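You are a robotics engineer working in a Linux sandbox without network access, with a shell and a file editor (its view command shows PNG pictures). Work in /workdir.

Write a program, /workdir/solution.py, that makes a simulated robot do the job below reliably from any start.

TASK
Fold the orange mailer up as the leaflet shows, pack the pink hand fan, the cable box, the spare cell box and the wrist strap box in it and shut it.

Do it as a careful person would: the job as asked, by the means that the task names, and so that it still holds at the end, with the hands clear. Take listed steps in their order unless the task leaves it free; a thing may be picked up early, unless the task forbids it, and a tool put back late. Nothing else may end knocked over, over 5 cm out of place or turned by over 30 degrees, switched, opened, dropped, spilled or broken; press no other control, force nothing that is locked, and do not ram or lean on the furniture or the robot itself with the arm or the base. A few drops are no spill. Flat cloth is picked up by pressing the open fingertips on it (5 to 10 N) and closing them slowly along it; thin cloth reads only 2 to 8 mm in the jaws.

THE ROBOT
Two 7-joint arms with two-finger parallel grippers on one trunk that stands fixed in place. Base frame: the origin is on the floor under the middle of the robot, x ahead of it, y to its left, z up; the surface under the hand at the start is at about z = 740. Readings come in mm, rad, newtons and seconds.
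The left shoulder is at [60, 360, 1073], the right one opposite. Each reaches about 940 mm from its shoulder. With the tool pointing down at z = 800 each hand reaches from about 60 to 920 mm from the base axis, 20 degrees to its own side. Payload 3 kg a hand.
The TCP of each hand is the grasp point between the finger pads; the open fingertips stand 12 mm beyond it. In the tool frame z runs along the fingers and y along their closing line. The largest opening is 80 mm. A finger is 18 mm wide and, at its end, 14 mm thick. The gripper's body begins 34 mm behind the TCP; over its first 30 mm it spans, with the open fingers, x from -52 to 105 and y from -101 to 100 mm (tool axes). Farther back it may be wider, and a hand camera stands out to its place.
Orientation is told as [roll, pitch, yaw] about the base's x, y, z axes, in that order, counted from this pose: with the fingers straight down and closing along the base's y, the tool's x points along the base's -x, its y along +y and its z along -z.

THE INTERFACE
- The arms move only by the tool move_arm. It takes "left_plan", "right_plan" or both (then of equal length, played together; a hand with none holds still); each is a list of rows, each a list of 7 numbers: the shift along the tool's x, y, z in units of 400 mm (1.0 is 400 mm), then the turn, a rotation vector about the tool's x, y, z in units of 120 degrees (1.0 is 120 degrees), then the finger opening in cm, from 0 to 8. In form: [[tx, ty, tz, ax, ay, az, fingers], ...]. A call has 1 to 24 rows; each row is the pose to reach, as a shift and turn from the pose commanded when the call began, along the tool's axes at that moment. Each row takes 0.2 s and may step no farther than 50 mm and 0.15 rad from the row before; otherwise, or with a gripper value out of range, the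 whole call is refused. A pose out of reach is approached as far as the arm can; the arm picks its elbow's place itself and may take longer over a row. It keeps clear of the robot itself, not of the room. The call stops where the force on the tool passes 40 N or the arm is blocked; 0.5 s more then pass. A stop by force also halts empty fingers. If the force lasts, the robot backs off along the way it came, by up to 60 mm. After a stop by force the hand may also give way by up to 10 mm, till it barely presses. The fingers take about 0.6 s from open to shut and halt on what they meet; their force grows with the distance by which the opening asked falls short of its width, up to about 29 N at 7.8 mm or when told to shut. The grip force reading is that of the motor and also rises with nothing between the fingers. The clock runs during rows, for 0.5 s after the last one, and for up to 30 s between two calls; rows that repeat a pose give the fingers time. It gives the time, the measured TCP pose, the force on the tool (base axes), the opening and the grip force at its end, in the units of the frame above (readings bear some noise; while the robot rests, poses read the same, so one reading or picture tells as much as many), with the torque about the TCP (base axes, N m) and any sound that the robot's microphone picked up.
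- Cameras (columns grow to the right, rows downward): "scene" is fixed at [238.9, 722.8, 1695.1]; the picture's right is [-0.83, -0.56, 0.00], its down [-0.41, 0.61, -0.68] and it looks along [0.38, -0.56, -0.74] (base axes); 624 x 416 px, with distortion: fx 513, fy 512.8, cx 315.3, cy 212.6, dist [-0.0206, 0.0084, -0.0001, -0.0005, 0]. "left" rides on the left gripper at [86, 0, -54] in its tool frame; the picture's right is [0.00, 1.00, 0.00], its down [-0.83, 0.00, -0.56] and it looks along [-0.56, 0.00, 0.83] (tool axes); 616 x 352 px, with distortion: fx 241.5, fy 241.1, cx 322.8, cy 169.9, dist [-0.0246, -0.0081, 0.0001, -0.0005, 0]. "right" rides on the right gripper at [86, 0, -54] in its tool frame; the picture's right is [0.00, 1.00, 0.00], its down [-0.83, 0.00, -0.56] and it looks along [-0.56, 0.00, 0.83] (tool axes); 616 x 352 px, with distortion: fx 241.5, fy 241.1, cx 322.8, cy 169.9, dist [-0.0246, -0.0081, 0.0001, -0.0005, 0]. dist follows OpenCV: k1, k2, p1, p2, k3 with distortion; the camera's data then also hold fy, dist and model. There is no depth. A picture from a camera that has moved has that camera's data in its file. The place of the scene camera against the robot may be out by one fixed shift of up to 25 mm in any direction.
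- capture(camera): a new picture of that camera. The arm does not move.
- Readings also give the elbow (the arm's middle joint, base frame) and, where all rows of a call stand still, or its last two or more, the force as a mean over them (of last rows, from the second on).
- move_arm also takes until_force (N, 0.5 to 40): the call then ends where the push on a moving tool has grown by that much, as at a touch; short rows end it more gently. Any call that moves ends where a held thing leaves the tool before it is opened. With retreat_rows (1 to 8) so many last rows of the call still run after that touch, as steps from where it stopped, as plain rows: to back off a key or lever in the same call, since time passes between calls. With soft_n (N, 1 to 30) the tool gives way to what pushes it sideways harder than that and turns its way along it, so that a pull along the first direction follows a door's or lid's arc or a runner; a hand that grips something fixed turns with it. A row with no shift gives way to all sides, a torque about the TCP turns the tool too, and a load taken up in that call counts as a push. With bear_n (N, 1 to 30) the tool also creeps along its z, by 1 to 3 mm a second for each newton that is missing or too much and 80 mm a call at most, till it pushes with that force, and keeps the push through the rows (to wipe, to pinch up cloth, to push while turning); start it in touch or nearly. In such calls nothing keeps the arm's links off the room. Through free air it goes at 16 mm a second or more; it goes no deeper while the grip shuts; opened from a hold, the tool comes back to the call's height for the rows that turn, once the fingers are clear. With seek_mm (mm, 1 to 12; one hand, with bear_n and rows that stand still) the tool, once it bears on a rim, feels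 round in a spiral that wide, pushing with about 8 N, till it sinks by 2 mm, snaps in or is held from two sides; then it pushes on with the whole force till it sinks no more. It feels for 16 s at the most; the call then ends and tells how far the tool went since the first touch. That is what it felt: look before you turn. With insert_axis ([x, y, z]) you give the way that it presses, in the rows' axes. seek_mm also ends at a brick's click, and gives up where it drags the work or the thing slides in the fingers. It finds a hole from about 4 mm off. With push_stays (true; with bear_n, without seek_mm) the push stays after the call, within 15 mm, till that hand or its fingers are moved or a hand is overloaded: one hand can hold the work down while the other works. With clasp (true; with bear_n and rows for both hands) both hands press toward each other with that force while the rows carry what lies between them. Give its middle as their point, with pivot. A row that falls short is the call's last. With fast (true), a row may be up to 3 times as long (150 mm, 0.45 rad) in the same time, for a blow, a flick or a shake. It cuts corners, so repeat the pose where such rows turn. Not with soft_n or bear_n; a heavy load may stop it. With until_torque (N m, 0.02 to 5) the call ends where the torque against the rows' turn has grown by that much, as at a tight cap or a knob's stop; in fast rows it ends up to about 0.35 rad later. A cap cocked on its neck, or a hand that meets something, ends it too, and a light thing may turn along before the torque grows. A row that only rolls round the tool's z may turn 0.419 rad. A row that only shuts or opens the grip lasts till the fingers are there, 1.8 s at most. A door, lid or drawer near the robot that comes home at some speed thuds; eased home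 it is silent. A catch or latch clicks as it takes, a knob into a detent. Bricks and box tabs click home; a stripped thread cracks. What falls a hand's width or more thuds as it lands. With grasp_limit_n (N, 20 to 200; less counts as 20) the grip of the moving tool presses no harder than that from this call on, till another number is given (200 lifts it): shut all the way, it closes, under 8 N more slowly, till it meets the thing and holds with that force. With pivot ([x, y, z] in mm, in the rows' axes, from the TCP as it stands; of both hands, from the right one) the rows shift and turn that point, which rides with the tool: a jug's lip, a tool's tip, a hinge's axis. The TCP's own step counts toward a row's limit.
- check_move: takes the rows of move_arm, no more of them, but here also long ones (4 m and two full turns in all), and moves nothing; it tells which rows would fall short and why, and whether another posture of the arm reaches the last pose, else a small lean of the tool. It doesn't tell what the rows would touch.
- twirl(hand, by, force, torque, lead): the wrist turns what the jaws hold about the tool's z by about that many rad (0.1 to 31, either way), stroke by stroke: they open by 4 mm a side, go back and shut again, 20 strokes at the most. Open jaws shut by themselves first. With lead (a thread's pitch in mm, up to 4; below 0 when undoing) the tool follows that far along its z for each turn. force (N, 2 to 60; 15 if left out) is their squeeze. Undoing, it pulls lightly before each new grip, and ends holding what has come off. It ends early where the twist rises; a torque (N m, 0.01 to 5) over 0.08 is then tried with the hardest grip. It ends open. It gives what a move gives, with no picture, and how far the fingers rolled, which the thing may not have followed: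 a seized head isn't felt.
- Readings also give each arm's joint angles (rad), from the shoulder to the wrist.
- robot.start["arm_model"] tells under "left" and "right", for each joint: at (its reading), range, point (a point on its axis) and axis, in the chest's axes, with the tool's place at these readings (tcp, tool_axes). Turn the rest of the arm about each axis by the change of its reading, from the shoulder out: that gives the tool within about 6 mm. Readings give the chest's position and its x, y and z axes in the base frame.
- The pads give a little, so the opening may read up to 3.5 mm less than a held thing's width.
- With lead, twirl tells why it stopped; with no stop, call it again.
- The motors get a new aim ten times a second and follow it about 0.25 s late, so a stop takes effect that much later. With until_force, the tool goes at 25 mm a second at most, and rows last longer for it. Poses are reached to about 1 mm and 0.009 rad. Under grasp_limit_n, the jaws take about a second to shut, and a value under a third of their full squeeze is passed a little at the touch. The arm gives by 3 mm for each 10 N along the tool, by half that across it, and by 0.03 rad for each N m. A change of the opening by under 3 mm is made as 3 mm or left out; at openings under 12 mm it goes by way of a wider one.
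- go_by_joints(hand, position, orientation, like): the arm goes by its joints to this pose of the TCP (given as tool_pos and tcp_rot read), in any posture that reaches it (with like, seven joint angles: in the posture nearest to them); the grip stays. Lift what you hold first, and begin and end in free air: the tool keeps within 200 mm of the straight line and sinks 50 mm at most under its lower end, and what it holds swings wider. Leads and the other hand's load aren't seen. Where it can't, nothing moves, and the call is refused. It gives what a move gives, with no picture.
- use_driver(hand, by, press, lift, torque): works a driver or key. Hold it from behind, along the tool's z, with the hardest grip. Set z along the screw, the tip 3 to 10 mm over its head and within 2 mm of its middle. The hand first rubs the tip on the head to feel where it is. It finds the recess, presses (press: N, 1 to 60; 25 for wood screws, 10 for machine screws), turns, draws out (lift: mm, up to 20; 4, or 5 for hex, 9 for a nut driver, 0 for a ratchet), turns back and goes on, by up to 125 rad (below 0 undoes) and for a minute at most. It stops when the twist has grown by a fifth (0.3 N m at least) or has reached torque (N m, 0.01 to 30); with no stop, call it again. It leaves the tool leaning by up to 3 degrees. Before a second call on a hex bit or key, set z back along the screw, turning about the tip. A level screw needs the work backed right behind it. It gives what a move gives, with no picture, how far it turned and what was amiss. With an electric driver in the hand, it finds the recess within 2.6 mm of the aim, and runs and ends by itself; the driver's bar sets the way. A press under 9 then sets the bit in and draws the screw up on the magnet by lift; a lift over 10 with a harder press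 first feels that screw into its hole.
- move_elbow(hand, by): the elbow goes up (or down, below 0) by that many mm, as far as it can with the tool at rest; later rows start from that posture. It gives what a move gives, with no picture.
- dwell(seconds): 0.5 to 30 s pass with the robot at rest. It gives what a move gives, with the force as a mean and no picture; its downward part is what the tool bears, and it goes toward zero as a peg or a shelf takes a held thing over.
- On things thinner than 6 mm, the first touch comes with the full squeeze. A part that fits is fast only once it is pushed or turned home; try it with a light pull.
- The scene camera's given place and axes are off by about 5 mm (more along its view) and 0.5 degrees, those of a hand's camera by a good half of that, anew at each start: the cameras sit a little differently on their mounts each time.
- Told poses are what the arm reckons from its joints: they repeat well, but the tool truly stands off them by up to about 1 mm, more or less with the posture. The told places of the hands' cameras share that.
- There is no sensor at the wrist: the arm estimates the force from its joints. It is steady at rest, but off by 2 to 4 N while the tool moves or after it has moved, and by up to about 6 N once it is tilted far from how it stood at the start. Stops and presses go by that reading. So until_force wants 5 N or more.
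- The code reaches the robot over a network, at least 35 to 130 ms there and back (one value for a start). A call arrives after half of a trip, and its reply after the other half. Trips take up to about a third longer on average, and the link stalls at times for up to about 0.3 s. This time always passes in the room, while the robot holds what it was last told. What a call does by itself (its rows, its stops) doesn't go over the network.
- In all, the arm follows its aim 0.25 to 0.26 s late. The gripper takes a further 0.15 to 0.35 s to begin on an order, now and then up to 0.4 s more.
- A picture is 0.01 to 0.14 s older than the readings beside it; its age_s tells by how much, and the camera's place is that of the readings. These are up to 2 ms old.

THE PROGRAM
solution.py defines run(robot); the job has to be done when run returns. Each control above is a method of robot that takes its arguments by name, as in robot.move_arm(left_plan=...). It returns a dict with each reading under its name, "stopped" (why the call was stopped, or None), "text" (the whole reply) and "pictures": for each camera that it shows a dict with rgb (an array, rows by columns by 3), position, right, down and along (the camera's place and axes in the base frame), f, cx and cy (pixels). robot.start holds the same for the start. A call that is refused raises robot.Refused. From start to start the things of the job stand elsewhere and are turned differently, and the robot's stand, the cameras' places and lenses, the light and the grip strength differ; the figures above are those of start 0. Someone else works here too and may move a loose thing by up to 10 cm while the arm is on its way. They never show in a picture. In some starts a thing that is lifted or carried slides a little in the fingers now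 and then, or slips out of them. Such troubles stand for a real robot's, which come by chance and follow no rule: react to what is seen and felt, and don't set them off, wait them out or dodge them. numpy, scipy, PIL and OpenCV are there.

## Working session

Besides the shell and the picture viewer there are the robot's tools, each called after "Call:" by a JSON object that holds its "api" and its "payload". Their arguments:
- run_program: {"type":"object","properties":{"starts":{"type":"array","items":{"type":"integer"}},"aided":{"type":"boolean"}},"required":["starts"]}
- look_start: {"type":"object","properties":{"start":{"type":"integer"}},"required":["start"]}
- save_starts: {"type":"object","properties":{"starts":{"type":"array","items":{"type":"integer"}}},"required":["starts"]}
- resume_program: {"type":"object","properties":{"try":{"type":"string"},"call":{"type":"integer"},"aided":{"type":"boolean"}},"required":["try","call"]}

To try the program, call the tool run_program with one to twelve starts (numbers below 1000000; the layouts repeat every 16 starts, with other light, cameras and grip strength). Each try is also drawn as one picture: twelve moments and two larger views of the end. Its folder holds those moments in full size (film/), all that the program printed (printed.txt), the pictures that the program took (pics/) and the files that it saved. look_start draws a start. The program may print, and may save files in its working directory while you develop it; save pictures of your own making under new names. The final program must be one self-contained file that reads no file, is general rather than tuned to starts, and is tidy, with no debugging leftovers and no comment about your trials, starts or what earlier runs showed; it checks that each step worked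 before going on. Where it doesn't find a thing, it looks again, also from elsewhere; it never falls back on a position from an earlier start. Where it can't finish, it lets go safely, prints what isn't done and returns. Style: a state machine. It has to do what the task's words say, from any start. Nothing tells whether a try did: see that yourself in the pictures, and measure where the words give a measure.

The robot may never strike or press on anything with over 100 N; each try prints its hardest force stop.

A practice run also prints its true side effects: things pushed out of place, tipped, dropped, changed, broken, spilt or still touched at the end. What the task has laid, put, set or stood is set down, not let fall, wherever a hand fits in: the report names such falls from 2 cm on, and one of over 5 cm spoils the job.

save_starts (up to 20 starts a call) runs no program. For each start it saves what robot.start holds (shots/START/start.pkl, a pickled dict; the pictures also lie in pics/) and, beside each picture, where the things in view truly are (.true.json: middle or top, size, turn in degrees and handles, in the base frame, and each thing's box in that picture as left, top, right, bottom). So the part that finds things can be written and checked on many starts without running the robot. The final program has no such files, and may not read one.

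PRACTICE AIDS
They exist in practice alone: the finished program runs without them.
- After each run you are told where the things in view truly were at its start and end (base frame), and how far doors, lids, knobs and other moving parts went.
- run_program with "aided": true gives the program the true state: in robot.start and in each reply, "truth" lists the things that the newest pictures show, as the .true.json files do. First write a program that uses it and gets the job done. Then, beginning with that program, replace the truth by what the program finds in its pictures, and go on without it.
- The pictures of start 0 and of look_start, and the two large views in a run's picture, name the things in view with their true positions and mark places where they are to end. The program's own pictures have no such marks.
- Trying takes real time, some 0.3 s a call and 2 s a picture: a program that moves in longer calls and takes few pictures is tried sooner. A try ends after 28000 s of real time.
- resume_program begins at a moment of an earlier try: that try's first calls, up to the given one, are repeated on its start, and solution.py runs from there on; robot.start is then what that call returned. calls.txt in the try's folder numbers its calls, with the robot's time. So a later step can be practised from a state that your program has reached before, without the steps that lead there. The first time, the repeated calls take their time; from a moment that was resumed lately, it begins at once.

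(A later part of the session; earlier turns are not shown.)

View /workdir/runs/106_start324/film.png

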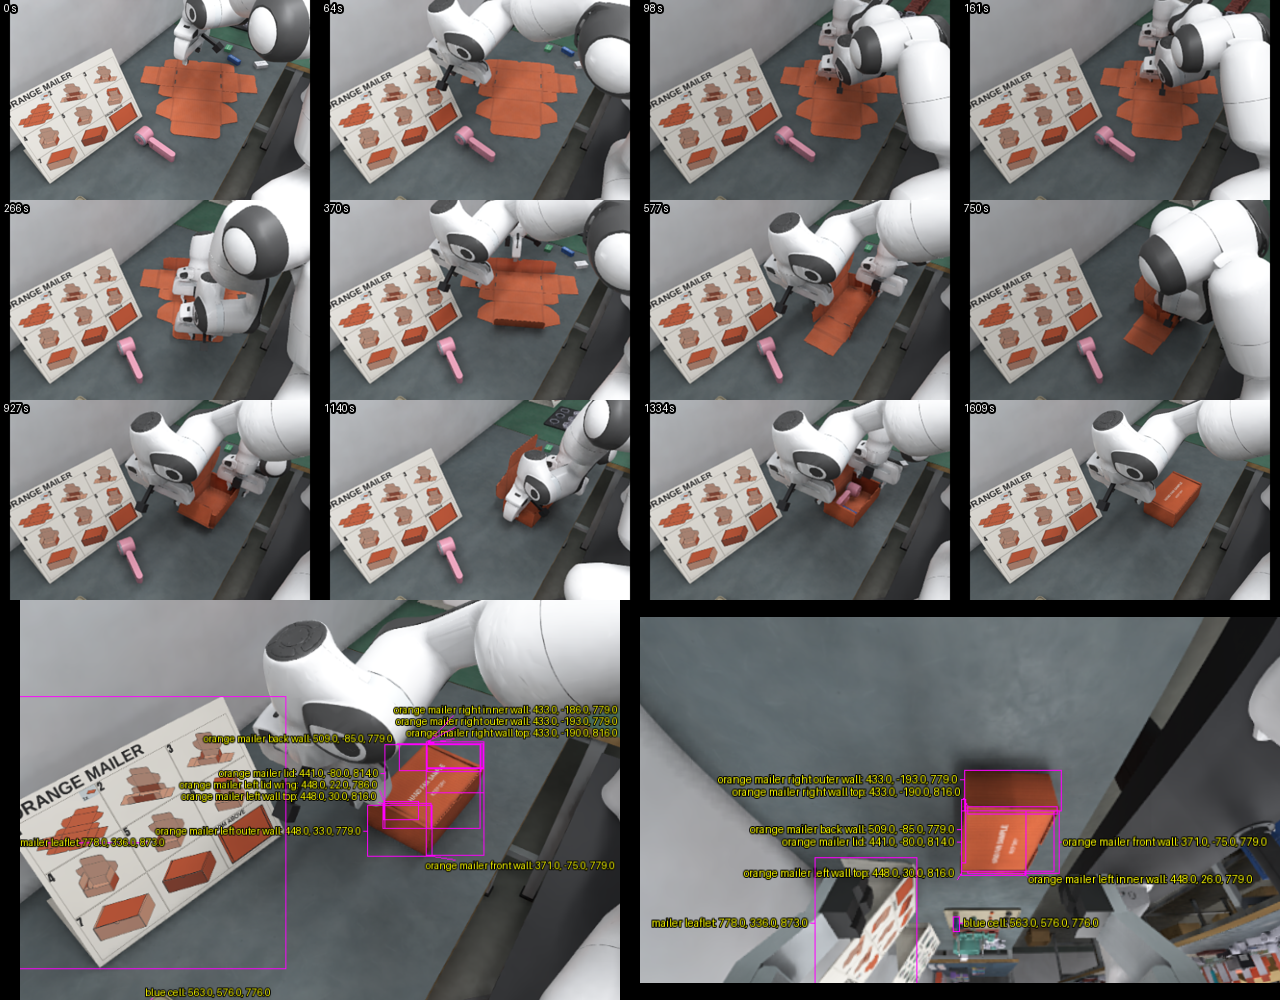

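```bash
cd /workdir && cat dev/use; cat dev/wrap.py; cat dev/dbg.py; cat dev/s; sed -n 436,482p runs/106_start324/calls.txt | tr '\n' ';'
```

```text
#!/bin/bash
# make solution.py the debug wrapper with the given options
cat > /workdir/solution.py <<EE
import sys
sys.path.insert(0,'/workdir/dev')
from wrap import run,OPT
OPT.update($1)
EE
"debug wrapper: logs calls and truth, saves views and job states"
import sys,time,json
sys.path.insert(0,'/workdir/dev')
import job as J, scene as S, motion
from dbg import *
from shots import true_mailer,fine_mailer,NAMES,TN
from functools import partial
OPT=dict(fix=False,stop=None,resume=None,maxrec=4)
def nm(k): return short(TN[k])
class DScene(S.Scene):
    def view(s,hand):
        spy=s.arms.robot; r=spy.capture(camera=hand); p=dict(r['pictures'][hand]); s.fresh=getattr(s,'fresh',set())|{t['name'] for t in r.get('truth') or []}; t=s.arms.pose(hand)
        pickle.dump(dict({k:v for k,v in p.items() if k!='rgb'},png=cv2.imencode('.png',p['rgb'])[1],cam=hand,T=dict(spy.T),fresh={t['name'] for t in r.get('truth') or []},tool=(t.p,t.R,t.gap),mount=s.mounts[hand].copy(),tag=sys._getframe(1).f_code.co_name if 'views_from' not in (sys._getframe(1).f_code.co_name,sys._getframe(2).f_code.co_name) else '',state=spy.state,
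            mailer=dict(s.mailer or {}),expected=getattr(s,'exp',None)),open(f'view{spy.n:03d}.pkl','wb'))
        v=S.View(p,t,s.mounts[hand])
        if hand not in s.gains: s.gains[hand]=v.white_balance()
        v.rgb*=s.gains[hand]; return v
    def track(s,expected):
        s.exp=dict(expected); s.fresh=set(); spy=s.arms.robot
        vf=s.views_from; keep=[]; s.views_from=lambda p:keep.append(vf(p)) or keep[-1]
        try: super().track(expected)
        finally: s.exp=None; del s.views_from
        m=s.mailer; o=f"  seen {m['x']:.0f},{m['y']:.0f},{m['yaw']:.0f} agree {S.agreement(sum(keep,[]),m,30):.2f} "
        if 'orange mailer' in spy.T:
            t=true_mailer(spy.T); t.update({k:np.nan for k in TN if 'orange mailer '+TN[k] not in s.fresh}); e=[m['x']-t['x'],m['y']-t['y'],wrap(m['yaw']-t['yaw'])]
            o+='err %.1f,%.1f,%.1f '%tuple(e)+' '.join(f"{nm(k)}={m[k]:.0f}/{t[k]:.0f}" for k in TN if k in expected or abs(m[k]-t[k])>12)
            if OPT['fix']:
                if np.hypot(*e[:2])>3.5 or abs(e[2])>1.5: m.update({k:t[k] for k in S.PLACE}); o+=' FIXPOSE'
                for k in TN:
                    if (m[k] or k in expected) and abs(m[k]-t[k])>14: m[k]=t[k]; o+=' FIX'+nm(k)
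        else: o+=' '.join(f"{nm(k)}={m[k]:.0f}" for k in expected)
        for n,g in s.packed.items(): o+=f" {n[:4]}{np.round(m.frame().local(g.frame().origin)[:2]).astype(int).tolist()}" if 'pack' in spy.state or 'stow' in spy.state else ''
        print(o,file=spy.f,flush=True)
import pack
_c=pack.carry_to
def carry_to(arms,hand,frame,pose):
    _c(arms,hand,frame,pose); DJob.me.scene.view(hand)
pack.carry_to=carry_to
import cv2
class DJob(J.Job):
    def __init__(s,robot):
        super().__init__(robot); s.scene=DScene(s.arms); DJob.me=s
    def run(s,state):
        spy=s.arms.robot; rec=0
        while state:
            name=getattr(state,'func',state).__name__; a=getattr(state,'args',())
            label=name+(f"({getattr(a[0],'name',a[0])})" if a else '')
            if name=='choose':
                sc=s.scene; pickle.dump(dict(scene={k:v for k,v in vars(sc).items() if k!='arms'},job={k:v for k,v in vars(s).items() if k not in('arms','scene','tries')},aim=s.arms.aim),open(f'state{spy.n:03d}.pkl','wb'))
            elif name!='check': print(f"## {spy.n} {label} t={s.arms.reading['clock']:.0f}",file=spy.f,flush=True)
            if name not in('check','choose'): spy.state=label
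            if OPT['stop'] and label.startswith(OPT['stop']): return
            try: state=state()
            except (StepFailed,spy.Refused) as e:
                print(f'## FAIL {label}: {e}',file=spy.f,flush=True); print('FAIL',label,str(e)[:70]); state=s.recover; rec+=1
                if rec>OPT['maxrec']: return
        print('## end',spy.n,file=spy.f,flush=True)
def adopt(tr):
    "the survey of an unaided try, made again offline from its pictures"
    import glob
    f=f'/workdir/runs/{tr}/survey.pkl'
    if not os.path.exists(f):
        sc=S.Scene(None); vs=[]
        for j in [j for j in sorted(glob.glob(f'/workdir/runs/{tr}/pics/0*.json')) if '/000' not in j][:6]:
            p=json.load(open(j)); p['rgb']=cv2.imread(j[:-4]+'png')[...,::-1]; h=j.split('_')[-1][:-5]
            R=np.column_stack([p[k] for k in('right','down','along')])@np.array([[0,1,0],[-.8261,0,-.5635],[-.5635,0,.8261]])
            v=S.View(p,Pose(p['position']-R@vec(86,0,-54),R,80),sc.mounts[h]); sc.gains.setdefault(h,v.white_balance()); v.rgb*=sc.gains[h]; vs.append(v)
        sc.wide_views=lambda:vs; sc.survey(); del sc.wide_views
        pickle.dump(({k:v for k,v in vars(sc).items() if k not in('arms','viewpoints')},J.Planner(sc).station()),open(f,'wb'))
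    return pickle.load(open(f,'rb'))
def run(robot):
    spy=Spy(robot); spy.Refused=robot.Refused; spy.state=''; job=DJob(spy)
    if OPT['resume']:
        tr,n=OPT['resume']; d=pickle.load(open(f'/workdir/runs/{tr}/state{n:03d}.pkl','rb')); spy.n=n
        vars(job.scene).update(d['scene']); vars(job).update(d['job']); job.arms.aim=d['aim']
        sh=OPT.get('shift',(0,0)); job.scene.mailer=job.scene.mailer.moved(sh); job.scene.packed={k:g.moved(sh) for k,g in job.scene.packed.items()}
        return job.run(job.choose)
    if OPT.get('adopt'):
        tr,spy.n=OPT['adopt']; d,job.station=adopt(tr); vars(job.scene).update(d)
        for c in('scene',*HANDS): spy.note(robot.capture(camera=c),'capture',HANDS)
        job.scene.mailer=true_mailer(spy.T).but(OPT.get('known',{})); job.scene.latched=set(OPT.get('latched',()))
        return job.run(job.check)
    job.run(job.survey)
import numpy as np
from motion import *
import shape
SH={'left ':'L','right ':'R','outer wall':'out','inner wall':'in','wall top':'top','front ear':'fe','back ear':'be','front wall':'F','back wall':'B','lid wing':'w','tuck flap':'tuck','orange mailer ':''}
def short(n):
    for a,b in SH.items(): n=n.replace(a,b)
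    return n
LIM=[[-2.86,2.86],[-1.73,1.73],[-2.86,2.86],[0.105,3.037],[-2.86,2.86],[-0.576,3.124],[-3.648,2.077]]
STD=('clock','left_','right_','chest','left joints allow','right joints allow','stops so far')
def swivel(r,h):
    "elbow's angle out of the upright plane through shoulder and wrist; >0 outward"
    import kin
    P=kin.fk(h,r[h+'_joint angles'],True)[2]; a=unit(P[4]-P[0]); e=P[3]-P[0]; side=unit(np.cross(a,UP))*MIRROR[h]; up=unit(UP-a*a[2])
    return np.degrees(np.arctan2(e@side,e@up))
class Spy:
    """wraps robot: logs each call to log.txt, keeps truth"""
    def __init__(s,robot):
        s.r=robot; s.start=robot.start; s.T={}; s.A={}; s.n=0; s.f=open('log.txt','w'); s.tag=''; s.M=None; s.lastM=''; s.warn=''; s.quiet=False; s.last=robot.start; s.note(robot.start,'start',HANDS)
    def note(s,r,name,hands):
        ch=[]
        for t in r.get('truth') or []:
            s.T[t['name']]=t
            if 'now' in t:
                k=short(t['name'])
                if abs(t['now']-s.A.get(k,0))>0.9: ch.append(f"{k}={t['now']:.0f}"); s.A[k]=t['now']
        o=f"{s.n} {s.tag} "; s.tag=''
        m=s.T.get('orange mailer')
        if m: s.M=Frame(*m['centre'][:2],m['yaw'])
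        if name=='capture':
            if ch: print(o+'cap '+' '.join(ch),file=s.f,flush=True)
            return
        M=s.M or Frame(0,0,0)
        for h in hands:
            o+=f"{h[0]}{np.round(M.local(r[h+'_tool_pos']),1).tolist()}F{np.round(r[h+'_contact_force']@M.axes).astype(int).tolist()}g{r[h+'_grip_width']:.{int(7<r[h+'_grip_width']<13)}f} "
        if m:
            ms=f"M{[int(v) for v in m['centre']]}{m['yaw']:.0f}t{m['tilt']} ".replace('742]','741]')
            if ms!=s.lastM: o+=ms; s.lastM=ms
        o+=' '.join(sorted(ch))+s.warn; s.warn=''
        for h in hands:
            for i,q in enumerate(r[h+'_joint angles']):
                lo,hi=LIM[i]
                if min(q-lo,hi-q)<0.12 or (i==2 and abs(q)>1.7): o+=f' {h[0]}J{i+1}={q:.2f}'
        for h in hands:
            w=swivel(r,h)
            if abs(w)>12: o+=f' {h[0]}sw{w:.0f}'
        if not 'jf' in vars(s): s.jf=open('joints.txt','w')
        print(s.n,*[f"{h[0]} {np.round(r[h+'_joint angles'],2).tolist()} {swivel(r,h):.0f}" for h in HANDS],file=s.jf,flush=True)
        o+=' '.join(' !'+l[:150] for l in r['text'].split('\n') if l and not l.startswith(STD))
        print(o.replace(', ',','),file=s.f,flush=True)
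    def __getattr__(s,name):
        def call(**kw):
            if name=='move_arm': s.clear(kw)
            r=getattr(s.r,name)(**kw); s.n+=1
            if 'left_tool_pos' in r: s.last=r
            if name!='check_move': s.note(r,name,[h for h in HANDS if h+'_plan' in kw or kw.get('hand')==h] or HANDS)
            return r
        return call
    def frame(s):
        m=s.T['orange mailer']; return Frame(*m['centre'][:2],m['yaw'])
    def clear(s,kw):
        n=len(kw.get('left_plan') or kw.get('right_plan')); best=(1e9,''); low=(1e9,''); sp=1e9
        for i in sorted(set(list(range(0,n,2))+[n-1])):
            P={}
            for h in HANDS:
                R=Rotation.from_euler('xyz',s.last[h+'_tcp_rot']).as_matrix()@TOOL_DOWN; p=np.array(s.last[h+'_tool_pos']); g=s.last[h+'_grip_width']
                if h+'_plan' in kw:
                    w=np.array(kw[h+'_plan'][i]); p=p+R@w[:3]*400; R=R@Rotation.from_rotvec(w[3:6]*np.radians(120)).as_matrix(); g=w[6]*10
                    low=min(low,shape.lowest(Pose(p,R,g))); sp=min(sp,spare_reach(h,Pose(p,R,g)))
                P[h]=Pose(p,R,g)
            best=min(best,shape.between(P['left'],P['right']))
        if best[0]<15: s.warn+=f' HH{best[0]:.0f}:{best[1]}'
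        if low[0]<12: s.warn+=f' LOW{low[0]:.0f}:{low[1]}'
        if sp<25: s.warn+=f' REACH{sp:.0f}'
import pickle,os
class DArms(Arms):
    """keeps the aims per call so that a try can be resumed at any moment"""
    def __init__(s,spy,tr=None,call=0):
        super().__init__(spy); s.base=call; s.hist={}
        f=f'/workdir/runs/{tr}/aims.pkl'
        if tr and os.path.exists(f):
            s.hist={k:v for k,v in pickle.load(open(f,'rb')).items() if k<=call}
            if s.hist: s.aim={h:Pose(*v) for h,v in s.hist[max(s.hist)].items()}
    def _play(s,rows,options):
        r=super()._play(rows,options)
        s.hist[s.base+s.robot.n]={h:(a.p,a.R,a.gap) for h,a in s.aim.items()}
        pickle.dump(s.hist,open('aims.pkl','wb'))
        return r
#!/bin/bash
# state summary of the runs of the last call (or of run prefix $1); only notable looks are shown
cd /workdir; n=${1:-$(ls runs|tail -1|cut -c1-3)}; for d in runs/${n}*; do echo "== $d"; python - $d <<'P'
import sys,re
o=''
for l in open(sys.argv[1]+'/log.txt'):
    if l.startswith('## '): o+=' | '+re.sub(r' t=\d+','',l[3:].strip()).replace('raise_flap','flap').replace('move_mailer','mv').replace('turn_','').replace('lock_side','lock').replace('hand fan','fan').replace('spare cell box','cell').replace('cable box','cable').replace('wrist strap box','strap').replace('clear_away','park')[:95]
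    elif l.startswith('  seen'):
        e=re.search(r'err (\S+)',l)
        if e and max(abs(float(v)) for v in e.group(1).split(','))>2.2: o+=' ERR'+e.group(1)
        for k,a,b in re.findall(r'(\w+)=(-?\d+)/(-?\d+)',l):
            if abs(int(a)-int(b))>10 or k in('Rw','Lw') and int(b)<85 or k=='lid' and int(a)>20: o+=f' {k}={a}/{b}'
        e=re.search(r'agree (\S+)',l)
        if e and float(e.group(1))<0.93: o+=' A'+e.group(1)
print(o)
P
done
436 790.2 s move_arm;437 791.0 s move_arm;438 791.8 s move_arm;439 793.4 s move_arm;440 795.2 s move_elbow;441 797.2 s move_arm;442 800.4 s move_arm;443 800.5 s capture;444 800.7 s capture;445 802.6 s move_arm;446 805.2 s go_by_joints;447 807.2 s go_by_joints;448 809.0 s move_arm;449 809.1 s capture;450 809.2 s capture;451 812.4 s move_arm;452 812.5 s capture;453 814.2 s move_arm;454 816.4 s move_elbow;455 817.6 s move_arm;456 819.0 s move_arm;457 820.2 s move_arm;458 822.0 s move_arm;459 824.0 s move_arm;460 825.0 s move_arm;461 827.2 s move_arm;462 829.0 s move_arm;463 831.2 s move_arm;464 834.8 s move_arm;465 837.4 s dwell;466 841.2 s move_arm;467 841.3 s capture;468 844.8 s move_arm;469 848.6 s move_arm;470 851.5 s move_arm;471 852.8 s move_arm;472 854.8 s move_arm;473 857.1 s move_arm;474 858.3 s move_arm;475 860.1 s move_arm;476 860.9 s move_arm;477 862.7 s move_arm;478 865.3 s move_arm;479 868.1 s move_arm;480 869.3 s move_arm;481 873.7 s go_by_joints;482 874.9 s move_arm;
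```

```bash
cd /workdir; dev/use "adopt=('106_start324',444),latched=(1,),maxrec=2,stop='pack'"
```

```text
(no output)
```

Call:
{"api": "resume_program", "payload": {"try": "106_start324", "call": 444, "aided": true}}

```text
start 324: the program ran to its end; ended at 893 s after 63 calls; force stops 6, the hardest at 46 N; side effects: none; picture: runs/107_start324/film.png
truly, at the start (base frame, mm): orange mailer middle [568.0, -195.0, 741.0], turned 26.0 degrees; pink hand fan middle [511.0, 243.0, 765.0], turned -5.0 degrees; orange mailer inside top [566.0, -192.0, 743.0], turned 26.0 degrees; cable box middle [355.0, -462.0, 750.0], turned -136.0 degrees; spare cell box middle [483.0, -420.0, 752.0], turned 161.0 degrees; wrist strap box middle [550.0, -507.0, 749.0], turned -84.0 degrees; orange mailer lid middle [476.0, -5.0, 741.0], turned to 0.0 degrees (shut 90.0, open 0.0); orange mailer left front ear middle [486.0, -351.0, 741.0], turned to -0.0 degrees (shut 90.0, open 0.0); orange mailer back wall middle [521.0, -99.0, 741.0], turned to -0.0 degrees (shut 90.0, open 0.0); orange mailer right lid wing middle [593.0, 53.0, 741.0], turned to 0.0 degrees (shut 90.0, open 0.0); orange mailer right back ear middle [649.0, -39.0, 741.0], turned to 0.0 degrees (shut 90.0, open 0.0); orange mailer tuck flap middle [432.0, 86.0, 741.0], turned to -0.0 degrees (shut 90.0, open 0.0); orange mailer left inner wall middle [359.0, -296.0, 741.0], turned to 0.0 degrees (shut 90.0, open 0.0); orange mailer left wall top middle [395.0, -279.0, 741.0], turned to 0.0 degrees (shut 90.0, open 0.0); orange mailer left lid wing middle [358.0, -61.0, 741.0], turned to 0.0 degrees (shut 90.0, open 0.0); orange mailer left outer wall middle [432.0, -261.0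, 741.0], turned to 0.0 degrees (shut 90.0, open 0.0)
truly, at the end (base frame, mm): orange mailer middle [373.0, -240.0, 811.0], turned -99.0 degrees; pink hand fan middle [543.0, 341.0, 765.0], turned -30.0 degrees; orange mailer inside top [374.0, -240.0, 807.0], turned -99.0 degrees; cable box middle [355.0, -462.0, 750.0], turned -136.0 degrees; spare cell box middle [451.0, -532.0, 752.0], turned 160.0 degrees; wrist strap box middle [550.0, -507.0, 749.0], turned -84.0 degrees; orange mailer right front ear middle [392.0, -354.0, 848.0], turned to 89.6 degrees (shut 90.0, open 0.0); orange mailer right outer wall middle [392.0, -358.0, 811.0], turned to 89.7 degrees (shut 90.0, open 0.0); orange mailer front wall middle [410.0, -245.0, 879.0], turned to 90.0 degrees (shut 90.0, open 0.0); orange mailer right inner wall middle [394.0, -350.0, 811.0], turned to 88.1 degrees (shut 90.0, open 0.0); orange mailer back wall middle [409.0, -245.0, 742.0], turned to 90.5 degrees (shut 90.0, open 0.0); orange mailer left front ear middle [426.0, -133.0, 848.0], turned to 84.3 degrees (shut 90.0, open 0.0); orange mailer right lid wing middle [493.0, -391.0, 742.0], turned to 0.0 degrees (shut 90.0, open 0.0); orange mailer left inner wall middle [409.0, -10.0, 810.0], turned to 0.0 degrees (shut 90.0, open 0.0); orange mailer left back ear middle [425.0, -133.0, 773.0], turned to 82.7 degrees (shut 90.0, open 0.0); orange mailer left outer wall middle [396.0, -90.0, 810.0], turned to 0.2 degrees (shut 90.0, open 0.0)
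truly, parts that move: orange mailer lid turns from 90 (shut) to 0 (open) degrees: 0 at the start, -0.4 to 9 on the way, -0 at the end; orange mailer left front ear turns from 90 (shut) to 0 (open) degrees: -0 at the start, -21.6 to 145.6 on the way, 84.3 at the end; orange mailer back wall turns from 90 (shut) to 0 (open) degrees: -0 at the start, -0 to 145.7 on the way, 90.5 at the end; orange mailer right lid wing turns from 90 (shut) to 0 (open) degrees: 0 at the start, 0 to 0.2 on the way, 0 at the end; orange mailer right back ear turns from 90 (shut) to 0 (open) degrees: 0 at the start, -22.7 to 142.6 on the way, 89.6 at the end; orange mailer tuck flap turns from 90 (shut) to 0 (open) degrees: -0 at the start, -45 to 122.5 on the way, 1.6 at the end; orange mailer left inner wall turns from 90 (shut) to 0 (open) degrees: 0 at the start, 0 to 0 on the way, 0 at the end; orange mailer left wall top turns from 90 (shut) to 0 (open) degrees: 0 at the start, 0 to 0.4 on the way, -0 at the end
FAIL raise_flap(front) stopped in row 9 (left hand): the force on the tool passed its limit a
FAIL raise_flap(tuck) the mailer has been moved
FAIL turn_ears(-1) row 6 was out of reach
```

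```bash
cd /workdir && cp dev/old/solution_105.py solution.py; cut -c1-230 runs/107*/log.txt
```

```text
0  l[-301.1,-72.2,272.0]F[0,-1,2]g80 r[305.1,-50.9,270.8]F[1,-1,-2]g80 M[441,-70,741]-92t0 Lfe=84 Rbe=90 Rfe=90 Rin=88 Rout=90 Rtop=91 rsw21 !taken
444  cap Lbe=83
445  l[-304.1,38.0,271.3]F[1,-1,2]g80 r[301.6,59.1,271.1]F[1,-1,-1]g80 tuck=6
446  r[301.4,59.8,271.7]F[0,-1,-2]g80 
447  l[-304.5,38.8,271.9]F[-1,-1,0]g80 
448  l[-304.4,38.8,271.9]F[-1,-1,0]g80 r[301.2,59.6,271.7]F[1,-3,-2]g80 
451  l[-304.4,38.9,271.9]F[-1,-1,0]g80 r[301.2,59.6,271.7]F[1,-3,-2]g80 
452  l[-304.4,38.9,271.9]F[-1,-1,0]g80 r[301.2,59.6,271.7]F[1,-3,-2]g80 
  seen 442,-71,-92 agree 0.52 err 0.6,-1.2,0.0 Rw=121/0 Lfe=51/84 Lbe=121/83 Lw=121/0
## 454 raise_flap(front) t=822
455  l[-174.7,61.4,200.3]F[0,0,3]g80 r[77.3,-67.7,185.5]F[0,-4,0]g50 M[431,-117,741]-93t0 F=88 rJ4=2.92 rsw-14 !stopped in row 9 (left hand): the force on the tool passed its limit at 46 N (the readings are from after the stop); t
## FAIL raise_flap(front): stopped in row 9 (left hand): the force on the tool passed its limit at 46 N (the readings are from after the stop); the commanded pose is now the measured one
## 455 recover t=826
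456  r[79.1,-67.3,185.0]F[1,-2,0]g50  rJ4=2.92 rsw-14
457  r[83.7,-69.5,240.3]F[0,-1,-1]g50  rsw-19
458  l[-174.0,61.5,201.1]F[0,1,-1]g76 
459  l[-183.0,72.3,254.2]F[1,-1,0]g76 B=91
460  l[-182.6,72.4,300.8]F[-1,1,0]g76 r[83.8,-69.5,299.9]F[0,-2,-2]g50  rsw-22
461  l[-351.8,39.9,274.1]F[0,0,0]g80 r[254.5,73.0,270.3]F[1,-1,-1]g80 
462  r[252.9,72.6,271.4]F[1,-1,-2]g80 
463  l[-350.0,40.9,273.8]F[-1,0,1]g80 r[253.6,73.0,271.3]F[1,-3,-1]g80 
464  l[-350.0,40.9,273.8]F[-1,0,1]g80 r[253.5,73.0,271.4]F[1,-3,-1]g80 
467  l[-351.6,41.0,272.0]F[0,0,2]g80 r[253.5,73.1,271.3]F[2,-3,-1]g80 
468  l[-351.7,40.7,271.9]F[0,-1,2]g80 r[253.5,73.0,271.4]F[1,-3,-1]g80 
  seen 432,-118,-94 agree 0.53 err 0.7,-1.4,-0.6 F=88/nan Rw=121/0 Lbe=121/83 Lw=121/-0
## 470 move_mailer(front) t=841
471  r[30.7,-78.4,105.1]F[2,0,0]g70 M[438,-108,741]-90t0 
473  r[31.1,-78.0,48.5]F[1,0,1]g70 
474  r[33.1,-69.6,48.5]F[1,-1,0]g3 M[432,-111,741]-94t0 
475  r[31.5,-69.0,48.5]F[3,-2,-2]g3 M[401,-103,741]-96t0 F=90
476  r[31.6,-69.2,48.3]F[0,-2,-1]g70 
477  r[31.7,-68.9,48.4]F[4,-2,-1]g70 
478  r[32.5,-68.8,169.3]F[1,-3,1]g70  rsw-15
479  l[-304.0,57.6,271.7]F[0,-1,2]g80 r[298.4,120.5,271.2]F[2,-2,1]g80 tuck=4
480  l[-304.1,57.5,271.7]F[0,-1,2]g80 r[299.3,121.0,271.5]F[1,-2,-1]g80 
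483  l[-304.1,57.6,271.7]F[0,-1,2]g80 r[299.3,121.1,271.5]F[1,-2,-1]g80 
484  l[-304.1,57.6,271.7]F[0,-1,2]g80 r[299.3,121.1,271.5]F[1,-2,-1]g80 
  seen 401,-103,-96 agree 0.55 err 0.2,-0.3,-0.3 Rw=121/0 Lbe=121/83 Lw=121/-0
## 486 raise_flap(tuck) t=865
487  l[-160.8,193.3,45.0]F[0,-1,2]g80 r[-145.0,373.0,52.7]F[1,-2,2]g50 M[373,-240,811]-99t91 tuck=2
## FAIL raise_flap(tuck): the mailer has been moved
## 488 recover t=870
489  l[-161.5,193.4,44.7]F[2,0,1]g80 
490  l[-160.9,177.5,95.8]F[1,1,1]g80 
491  r[-144.7,373.0,52.4]F[1,-2,0]g50 
492  r[-144.1,372.7,106.5]F[1,0,-1]g50 
493  l[-159.7,176.9,298.8]F[1,-2,1]g80 r[-144.0,373.1,300.1]F[0,0,-2]g50 
494  l[-447.1,46.9,271.6]F[0,0,1]g80 r[152.3,142.4,271.5]F[2,-2,-1]g80 
495  l[-446.4,47.5,271.9]F[0,1,0]g80 
496  l[-453.0,46.4,271.7]F[1,0,1]g80 r[146.6,141.6,271.3]F[1,-2,0]g80 
497  l[-453.2,46.4,271.6]F[1,0,1]g80 r[146.3,141.6,271.4]F[1,-2,0]g80 
500  l[-453.2,46.4,271.6]F[1,0,1]g80 r[146.3,141.6,271.4]F[1,-2,0]g80 
501  l[-453.2,46.4,271.6]F[1,0,1]g80 r[146.3,141.6,271.4]F[1,-2,0]g80 
  seen 374,-193,-132 agree 0.70 err 1.0,46.7,-33.4 F=103/90 B=0/90 tuck=145/2 Rw=150/0 Lfe=2/84
## 503 turn_ears(-1) t=888
504  r[126.6,-56.6,220.0]F[0,-3,0]g50  rJ2=-1.72 rJ4=3.03 rsw-92 !right hand out of reach,approached as far as the arm can: row 6 (row 6: joint 2,4 at its end (1 is at the shoulder); short by 31.0 mm and 0.07 rad)
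## FAIL turn_ears(-1): row 6 was out of reach
```

```bash
cd /workdir; dev/use "adopt=('106_start324',444),latched=(1,),known={'front':90,'back':90,'tuck':5,('back ear',-1):83},maxrec=2,stop='pack'"
```

```text
(no output)
```

Call:
{"api": "resume_program", "payload": {"try": "106_start324", "call": 444, "aided": true}}

```text
start 324: the program ran to its end; ended at 1063 s after 158 calls; force stops 2, the hardest at 64 N; side effects: none; picture: runs/108_start324/film.png
truly, at the start (base frame, mm): orange mailer middle [568.0, -195.0, 741.0], turned 26.0 degrees; pink hand fan middle [511.0, 243.0, 765.0], turned -5.0 degrees; orange mailer inside top [566.0, -192.0, 743.0], turned 26.0 degrees; cable box middle [355.0, -462.0, 750.0], turned -136.0 degrees; spare cell box middle [483.0, -420.0, 752.0], turned 161.0 degrees; wrist strap box middle [550.0, -507.0, 749.0], turned -84.0 degrees; orange mailer lid middle [476.0, -5.0, 741.0], turned to 0.0 degrees (shut 90.0, open 0.0); orange mailer left front ear middle [486.0, -351.0, 741.0], turned to -0.0 degrees (shut 90.0, open 0.0); orange mailer back wall middle [521.0, -99.0, 741.0], turned to -0.0 degrees (shut 90.0, open 0.0); orange mailer right lid wing middle [593.0, 53.0, 741.0], turned to 0.0 degrees (shut 90.0, open 0.0); orange mailer right back ear middle [649.0, -39.0, 741.0], turned to 0.0 degrees (shut 90.0, open 0.0); orange mailer tuck flap middle [432.0, 86.0, 741.0], turned to -0.0 degrees (shut 90.0, open 0.0); orange mailer left inner wall middle [359.0, -296.0, 741.0], turned to 0.0 degrees (shut 90.0, open 0.0); orange mailer left wall top middle [395.0, -279.0, 741.0], turned to 0.0 degrees (shut 90.0, open 0.0); orange mailer left lid wing middle [358.0, -61.0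, 741.0], turned to 0.0 degrees (shut 90.0, open 0.0); orange mailer left outer wall middle [432.0, -261.0, 741.0], turned to 0.0 degrees (shut 90.0, open 0.0)
truly, at the end (base frame, mm): orange mailer middle [438.0, -63.0, 741.0], turned -92.0 degrees; pink hand fan middle [543.0, 341.0, 765.0], turned -30.0 degrees; orange mailer inside top [442.0, -63.0, 743.0], turned -92.0 degrees; cable box middle [355.0, -462.0, 750.0], turned -136.0 degrees; spare cell box middle [451.0, -532.0, 752.0], turned 160.0 degrees; wrist strap box middle [550.0, -507.0, 749.0], turned -84.0 degrees; orange mailer right lid wing middle [504.0, -196.0, 885.0], turned to 0.2 degrees (shut 90.0, open 0.0); orange mailer left lid wing middle [514.0, 65.0, 885.0], turned to 0.1 degrees (shut 90.0, open 0.0); orange mailer left wall top middle [442.0, 47.0, 817.0], turned to 90.0 degrees (shut 90.0, open 0.0); orange mailer right wall top middle [434.0, -173.0, 816.0], turned to 91.7 degrees (shut 90.0, open 0.0); orange mailer tuck flap middle [507.0, -66.0, 985.0], turned to 5.7 degrees (shut 90.0, open 0.0); orange mailer right back ear middle [472.0, -175.0, 778.0], turned to 89.6 degrees (shut 90.0, open 0.0); orange mailer left outer wall middle [442.0, 50.0, 779.0], turned to 89.6 degrees (shut 90.0, open 0.0); orange mailer right outer wall middle [434.0, -177.0, 779.0], turned to 89.6 degrees (shut 90.0, open 0.0); orange mailer left inner wall middle [442.0, 43.0, 780.0], turned to 89.4 degrees (shut 90.0, open 0.0); orange mailer right inner wall middle [435.0, -170.0, 779.0], turned to 87.7 degrees (shut 90.0, open 0.0)
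truly, parts that move: orange mailer lid turns from 90 (shut) to 0 (open) degrees: 0 at the start, 0 to 0.3 on the way, 0.1 at the end; orange mailer left front ear turns from 90 (shut) to 0 (open) degrees: -0 at the start, -0 to 90 on the way, 89.6 at the end; orange mailer back wall turns from 90 (shut) to 0 (open) degrees: -0 at the start, -0 to 89.2 on the way, 89.2 at the end; orange mailer right lid wing turns from 90 (shut) to 0 (open) degrees: 0 at the start, 0 to 0.2 on the way, 0.2 at the end; orange mailer right back ear turns from 90 (shut) to 0 (open) degrees: 0 at the start, 0 to 89.6 on the way, 89.6 at the end; orange mailer tuck flap turns from 90 (shut) to 0 (open) degrees: -0 at the start, -0 to 5.7 on the way, 5.7 at the end; orange mailer left inner wall turns from 90 (shut) to 0 (open) degrees: 0 at the start, 0 to 109.6 on the way, 89.4 at the end; orange mailer left wall top turns from 90 (shut) to 0 (open) degrees: 0 at the start, -0.1 to 99.3 on the way, 90 at the end
FAIL lock_side(-1) stopped in row 6 (right hand): the force on the tool passed its limit 
FAIL lock_side(-1) stopped in row 1 (right hand): the force on the tool passed its limit
```

```bash
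cd /workdir && cp dev/old/solution_105.py solution.py; cut -c1-200 runs/108*/log.txt
```

```text
0  l[-301.1,-72.2,271.8]F[0,-1,2]g80 r[305.1,-50.9,271.0]F[1,-1,-2]g80 M[441,-70,741]-92t0 Lbe=83 Lfe=84 Rin=88 Rout=90 Rtop=91 rsw21 !taken
445  l[-300.6,-71.3,271.6]F[1,-2,1]g80 r[305.2,-50.9,272.0]F[0,-1,-2]g80  rsw21
448  l[-304.9,37.7,271.2]F[0,-1,1]g80 r[302.3,58.1,271.7]F[1,-1,-1]g80 tuck=6
449  r[301.2,59.0,271.3]F[3,-3,0]g80 
450  l[-304.9,38.0,271.8]F[0,0,0]g80 
451  l[-304.8,38.0,271.7]F[-1,0,-1]g80 r[301.3,59.2,271.4]F[1,-3,-1]g80 
  seen 441,-71,-92 agree 0.97 err 0.2,-0.9,-0.1 
## 453 lock_side(-1) t=810
454  r[87.2,-69.7,115.8]F[2,-1,-1]g50 B=88 F=88
456  r[87.3,-69.4,57.0]F[1,-2,0]g50 
457  r[87.1,-68.7,57.0]F[1,-1,-2]g50  rsw17
458  r[87.0,-68.8,56.9]F[0,-2,-2]g14  rsw17
459  r[86.9,-69.1,46.8]F[1,-2,1]g14  rsw17
460  r[86.0,-68.9,47.0]F[0,-2,3]g3 M[441,-71,741]-92t0 F=89 rsw17
461  r[86.3,-69.8,43.8]F[0,-3,3]g3 M[442,-71,741]-92t0  rsw16 !stopped in row 6 (right hand): the force on the tool passed its limit at 64 N (the readings are from after the stop); the commanded pose 
## FAIL lock_side(-1): stopped in row 6 (right hand): the force on the tool passed its limit at 64 N (the readings are from after the stop); the commanded pose is now the measured one
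## 461 recover t=823
462  l[-305.7,38.2,271.5]F[0,1,1]g80 M[441,-71,741]-92t0 
463  l[-317.2,37.8,325.5]F[1,-1,0]g80 
464  r[86.4,-68.9,43.8]F[0,-3,1]g19  rsw16
465  r[92.2,-69.3,98.4]F[1,-2,-2]g19  rsw17
466  l[-317.1,37.9,325.2]F[0,1,-1]g80 r[93.3,-70.4,299.7]F[1,-1,1]g19  rJ3=2.29 rsw41
467  l[-305.0,38.8,271.2]F[-1,-2,0]g80 r[301.7,59.0,270.5]F[2,-2,0]g80  rJ3=1.85 rsw59
468  r[301.6,58.9,389.3]F[2,-2,-2]g80  rJ3=2.09 rsw62
469  r[300.2,59.5,390.2]F[1,-2,0]g80 
470  r[300.5,59.7,272.0]F[3,-2,-1]g80 
471  r[299.8,59.1,271.8]F[2,-1,0]g80 
472  l[-301.2,-71.6,271.7]F[1,1,1]g80 r[304.6,-50.6,271.6]F[2,-1,0]g80 
475  l[-304.9,38.8,271.4]F[-1,0,0]g80 r[301.1,59.6,271.0]F[1,-3,1]g80 
476  r[301.0,59.8,271.5]F[2,-2,0]g80 
477  l[-304.9,38.1,270.9]F[1,1,0]g80 r[301.0,59.8,271.5]F[2,-2,0]g80 
  seen 442,-72,-92 agree 0.97 err 0.7,-0.8,-0.5 Lfe=86/84 Lbe=83/83 Lout=-0/0 Ltop=0/0 Lin=0/0
## 479 lock_side(-1) t=846
480  r[85.5,-69.4,115.7]F[2,-2,-1]g50 
482  r[86.4,-69.8,58.0]F[2,-3,1]g50 
483  r[86.4,-68.7,57.9]F[0,-2,0]g50  rsw17
484  r[86.2,-68.8,57.9]F[0,-2,1]g14  rsw17
485  r[86.4,-69.1,46.2]F[2,-3,1]g14  rsw17
486  r[86.3,-69.1,46.4]F[2,-3,1]g3  rsw17
487  r[85.4,-69.8,45.1]F[1,2,29]g3 M[441,-72,741]-92t1  rsw16
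488  l[-286.7,3.4,51.8]F[2,1,0]g50 M[441,-72,741]-92t0 
489  l[-287.4,3.5,18.0]F[1,1,3]g50 
490  l[-287.6,-1.2,12.2]F[-1,0,8]g50 M[441,-72,741]-93t0 
491  l[-281.1,-1.1,12.7]F[-8,0,1]g50 
492  l[-280.2,-1.5,18.9]F[-10,0,0]g50 M[441,-73,741]-93t0 Lin=5 Ltop=5
493  l[-195.8,-2.4,115.9]F[0,-1,0]g50 M[442,-73,741]-93t0 Lbe=85 Lfe=86 Lin=12 Lout=47 Ltop=18 lsw35
494  l[-196.4,-1.5,115.9]F[0,-1,0]g50 r[86.6,-68.8,43.8]F[1,2,26]g3 M[441,-73,741]-93t0 Ltop=17 lsw35 rsw16
495  l[-298.7,-2.2,112.9]F[1,0,1]g50 Lin=5 Lout=22 Ltop=8
496  cap Lfe=85
497  l[-250.0,-2.2,57.0]F[2,2,1]g80 Lbe=84
498  l[-79.3,-1.7,146.0]F[0,-1,1]g45 Lbe=89 Lfe=89 Lin=9 Lout=87 Ltop=15
499  l[-50.8,-0.2,100.1]F[1,1,4]g34 M[441,-73,741]-92t0 Lin=16 Lout=90 Ltop=69 HH9:body/wrist
500  l[-66.5,1.2,97.1]F[0,-1,3]g0 M[440,-72,741]-92t0 Lin=12 Ltop=73
501  l[-97.9,1.0,106.2]F[1,0,2]g78 Lin=11 Lout=85 Ltop=67
502  l[-85.9,1.1,68.5]F[-1,-1,3]g63 Lin=14 Lout=90 Ltop=95
503  l[-100.8,1.3,50.2]F[3,1,2]g29 Lin=54 Ltop=99 !stopped in row 15 (left hand): the held thing left the tool; the commanded pose is now the measured one
504  l[-101.0,1.7,49.9]F[4,1,2]g28 r[86.2,-69.9,43.4]F[-1,-2,33]g3  rsw16
505  l[-100.7,1.6,50.0]F[2,-1,2]g29 r[86.2,-70.2,43.5]F[0,-2,0]g3  rsw16 !stopped in row 1 (right hand): the force on the tool passed its limit at 42 N (the readings are from after the stop); the comm
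## FAIL lock_side(-1): stopped in row 1 (right hand): the force on the tool passed its limit at 42 N (the readings are from after the stop); the commanded pose is now the measured one
## 505 recover t=904
506  r[86.3,-70.1,43.5]F[2,-2,1]g19  rsw16
507  r[91.8,-70.0,98.6]F[3,-4,0]g19 M[440,-71,741]-92t0  rsw16
508  l[-99.9,2.7,50.3]F[1,0,1]g45 M[439,-71,741]-92t0 Lin=47 Ltop=97
509  l[-93.7,1.1,104.3]F[-1,1,1]g45 M[437,-64,755]-92t7 Lin=38 Lout=82 Ltop=76
510  l[-91.1,0.6,299.9]F[0,-1,0]g44 r[100.6,-67.8,300.0]F[1,0,-2]g19 M[438,-62,741]-92t0 Lbe=86 Lfe=87 Lin=29 Lout=50 Ltop=58 rJ3=2.29 rsw41
511  l[-296.1,41.9,271.6]F[1,1,0]g80 r[310.6,62.8,270.9]F[2,-3,-1]g80  rJ3=1.85 rsw59
512  r[310.6,62.9,389.4]F[1,-1,-1]g80  rJ3=2.09 rsw61
513  r[309.9,62.8,390.6]F[2,-3,2]g80 
514  r[310.2,62.5,271.5]F[2,-2,0]g80 
515  r[310.2,62.6,271.7]F[2,-1,-1]g80 
516  l[-295.8,41.6,272.0]F[-1,-1,1]g80 
517  l[-291.3,-68.0,271.1]F[1,0,0]g80 r[315.0,-47.8,271.6]F[1,-2,-1]g80 
520  l[-295.0,42.2,272.3]F[0,1,2]g80 r[311.1,63.2,271.7]F[2,-3,0]g80 
521  r[311.0,63.0,271.4]F[1,-3,0]g80 
522  l[-295.0,41.9,271.5]F[1,3,1]g80 r[311.0,63.0,271.4]F[1,-3,0]g80 
  seen 439,-63,-93 agree 0.96 err 0.8,-0.9,-0.7 Lfe=110/87 Lbe=80/86 Lout=48/50 Ltop=10/58 Lin=81/29
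## 524 lock_side(-1) t=929
525  r[85.9,-69.2,115.9]F[3,-1,0]g50 
527  r[86.0,-69.1,58.0]F[0,-1,1]g50 
528  r[85.8,-69.1,57.7]F[2,-3,-1]g50  rsw18
529  r[85.8,-69.2,57.6]F[2,-3,0]g14  rsw18
530  r[86.0,-69.2,46.5]F[3,-2,3]g14  rsw18
531  r[87.2,-68.8,46.6]F[2,-2,3]g3 M[439,-62,741]-93t0  rsw18
532  r[87.3,-69.6,45.3]F[0,0,32]g3 M[439,-62,741]-93t1  rsw17
533  l[-177.3,-3.2,82.9]F[-1,-1,1]g80 M[438,-63,741]-93t0 
534  l[-91.9,-3.0,99.1]F[-1,0,0]g80 Lbe=90 Lfe=90 Lout=90
535  l[-100.9,-0.9,50.2]F[3,0,2]g28 Lin=55 Ltop=99
536  l[-105.1,-1.1,48.5]F[6,1,2]g22 Lin=66 Lout=89 Ltop=97
537  r[87.2,-68.8,46.4]F[1,-2,2]g3 M[439,-62,743]-93t1  rsw18
538  r[87.3,-68.9,46.4]F[2,-2,2]g6 M[439,-62,741]-93t0  rsw18
539  r[87.6,-67.5,51.9]F[1,-3,-1]g6  rsw18
540  l[-105.5,-1.0,49.5]F[0,0,1]g20 M[439,-59,741]-93t0 Lin=72 Ltop=92
541  l[-102.8,-1.1,48.7]F[-1,0,1]g26 M[440,-56,741]-92t0 Lin=67
542  l[-105.1,-1.5,49.0]F[-2,0,3]g20 M[439,-58,741]-93t0 Lin=76 Ltop=88
543  l[-102.8,-2.2,48.6]F[0,-2,1]g25 M[440,-56,741]-93t0 Lin=70 Ltop=90
544  l[-105.0,-2.2,49.8]F[-3,-1,0]g19 M[440,-58,741]-93t0 Lin=78 Ltop=88
545  l[-104.2,-2.9,48.6]F[3,-1,1]g24 M[440,-57,741]-93t0 Lin=73 Ltop=88
546  l[-105.2,-3.0,49.4]F[-1,-1,2]g19 M[440,-58,741]-93t0 Lin=81 Ltop=85
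547  l[-106.2,-2.9,48.7]F[0,4,24]g18 Lin=83
548  l[-106.3,-3.2,47.1]F[2,3,25]g18 
549  r[91.5,-68.2,51.9]F[1,-4,-2]g6  rsw18
550  l[-105.5,-2.4,49.1]F[-1,1,3]g17 M[440,-58,743]-93t1 Lin=89 Ltop=80
551  l[-104.3,-2.2,48.6]F[-1,0,2]g23 M[440,-57,741]-93t0 Lin=80 Ltop=83
552  l[-106.1,-2.7,48.8]F[-1,0,2]g17 M[440,-59,741]-93t0 Lin=91 Ltop=78
553  l[-105.0,-2.3,48.7]F[0,-1,1]g22 M[440,-58,741]-93t0 Lin=83 Ltop=81
554  l[-107.0,-2.5,48.9]F[-2,1,2]g16 M[440,-60,741]-93t0 Lin=96 Lout=90 Ltop=75
555  l[-105.0,-2.5,48.6]F[-1,2,2]g21 M[440,-58,741]-93t0 Lin=87 Lout=89 Ltop=79
556  l[-107.1,-2.5,49.4]F[0,0,4]g15 M[440,-60,741]-93t0 Lin=97 Lout=90 Ltop=74
557  l[-108.3,-2.7,48.7]F[2,2,26]g14 Lin=99
558  l[-108.4,-2.8,46.8]F[0,4,21]g14 
559  r[89.5,-68.3,51.9]F[1,-3,-1]g6  rsw18
560  l[-108.2,-2.9,48.3]F[0,0,0]g14 M[440,-61,741]-93t0 Lin=102 Ltop=72
561  l[-108.1,-2.8,48.4]F[1,1,0]g19 
562  l[-110.0,-2.9,48.8]F[1,0,1]g9.9 M[440,-63,741]-93t0 Lin=110 Ltop=69
563  l[-108.0,-2.8,49.2]F[1,1,2]g16 M[440,-61,741]-93t0 Lin=97 Ltop=75
564  l[-108.0,-2.9,49.3]F[0,0,2]g12.2 Lin=106 Ltop=70
565  l[-106.9,-2.8,48.2]F[-1,0,2]g17 M[440,-60,741]-93t0 Lin=95 Lout=89 Ltop=75
566  l[-108.0,-3.0,49.2]F[-1,2,2]g12.9 M[440,-61,741]-93t0 Lin=104 Lout=90 Ltop=70
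567  l[-109.4,-3.0,47.0]F[2,4,20]g12.9 
568  l[-108.9,-2.0,47.1]F[2,3,21]g12.6 M[441,-60,741]-92t0 
569  r[88.4,-70.9,51.9]F[1,-3,-1]g6  rsw18
570  l[-110.0,-2.8,48.4]F[0,2,2]g9.5 M[440,-63,741]-93t0 Ltop=77
571  l[-110.0,-2.8,48.2]F[0,2,2]g9.5 
572  l[-110.7,-3.6,45.9]F[1,3,20]g9.5 M[440,-62,741]-93t0 Lin=99 Ltop=81 !heard: click,click
573  l[-110.5,-3.6,45.3]F[3,2,20]g9.5 B=89 Lin=91 Ltop=90
574  l[-110.5,-3.7,45.3]F[3,3,17]g9.5 
575  l[-110.0,-2.0,45.3]F[0,1,17]g9.5 M[440,-61,741]-92t0 
576  l[-110.0,-3.0,45.0]F[-2,2,18]g9.5 M[439,-61,741]-93t0 
577  l[-109.1,-2.2,52.0]F[-1,-1,0]g35 Lin=89
578  l[-109.3,-1.9,51.9]F[-1,-1,0]g35 
579  l[-109.2,-1.4,52.3]F[1,1,2]g35 
580  l[-277.2,-31.7,161.9]F[-1,1,0]g35 
581  r[88.5,-67.2,52.4]F[1,-1,-2]g30  rsw18
582  r[88.2,-68.5,51.5]F[2,1,-2]g30  rsw17
583  r[88.4,-68.4,51.5]F[2,0,-2]g30  rsw17
584  r[85.1,-69.0,51.6]F[1,-2,0]g30 M[438,-63,741]-92t0  rsw18
585  r[84.8,-69.1,51.7]F[2,-2,-1]g30  !right hand out of reach,approached as far as the arm can: row 1
586  r[239.6,-77.3,182.2]F[1,-1,1]g30  rJ3=2.18 rJ4=2.96 rsw35
587  l[-301.3,-68.5,271.3]F[1,1,-1]g80 r[304.9,-47.6,271.8]F[0,-1,-2]g80  rJ3=2.13 lsw45 rsw57
590  l[-304.9,41.5,272.4]F[-1,-1,0]g80 r[300.7,62.2,271.8]F[1,-1,0]g80  rJ3=1.89 lsw38 rsw48
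591  r[301.1,62.3,389.9]F[3,-1,-1]g80  rJ3=2.13 rsw52
592  r[301.4,62.9,390.1]F[0,-2,-1]g80 
593  r[300.7,62.3,272.2]F[2,-2,-1]g80 
594  l[-305.1,41.3,389.9]F[1,-1,-1]g80  lsw43
595  l[-304.6,41.5,389.8]F[1,2,3]g80 
596  l[-304.9,41.8,272.1]F[-2,-1,1]g80 
597  l[-305.0,41.8,272.1]F[-1,0,1]g80 r[300.9,62.5,271.8]F[1,-2,-2]g80 
  seen 439,-63,-92 agree 0.97 err 1.2,-0.4,-0.3 Lfe=90/90 Lbe=90/90 Lout=90/90 Ltop=90/90 Lin=90/89
## 599 pack(hand fan) t=1063
```

```bash
cd /workdir; ls dev | tr '\n' ' '
```

```text
__pycache__ arm.py backstat.py build.py clampstat.py dbg.py earstat.py ed.py ends.py exp_latch.py exp_walk.py fold.py inside.py job.py kin.py l latch.py lay.py model.py mont.py motion.py old pack.py plan.py probe_clamp.py probe_clampB.py probe_state.py probe_unwind.py s scene.py shape.py shots.py sight.py st.py t1.py t10.py t11.py t12.py t13.py t14.py t15.py t16.py t17.py t18.py t19.py t2.py t20.py t21.py t22.py t23.py t24.py t25.py t26.py t27.py t3.py t4.py t5.py t6.py t7.py t8.py t9.py timeline.py use util.py wrap.py 
```

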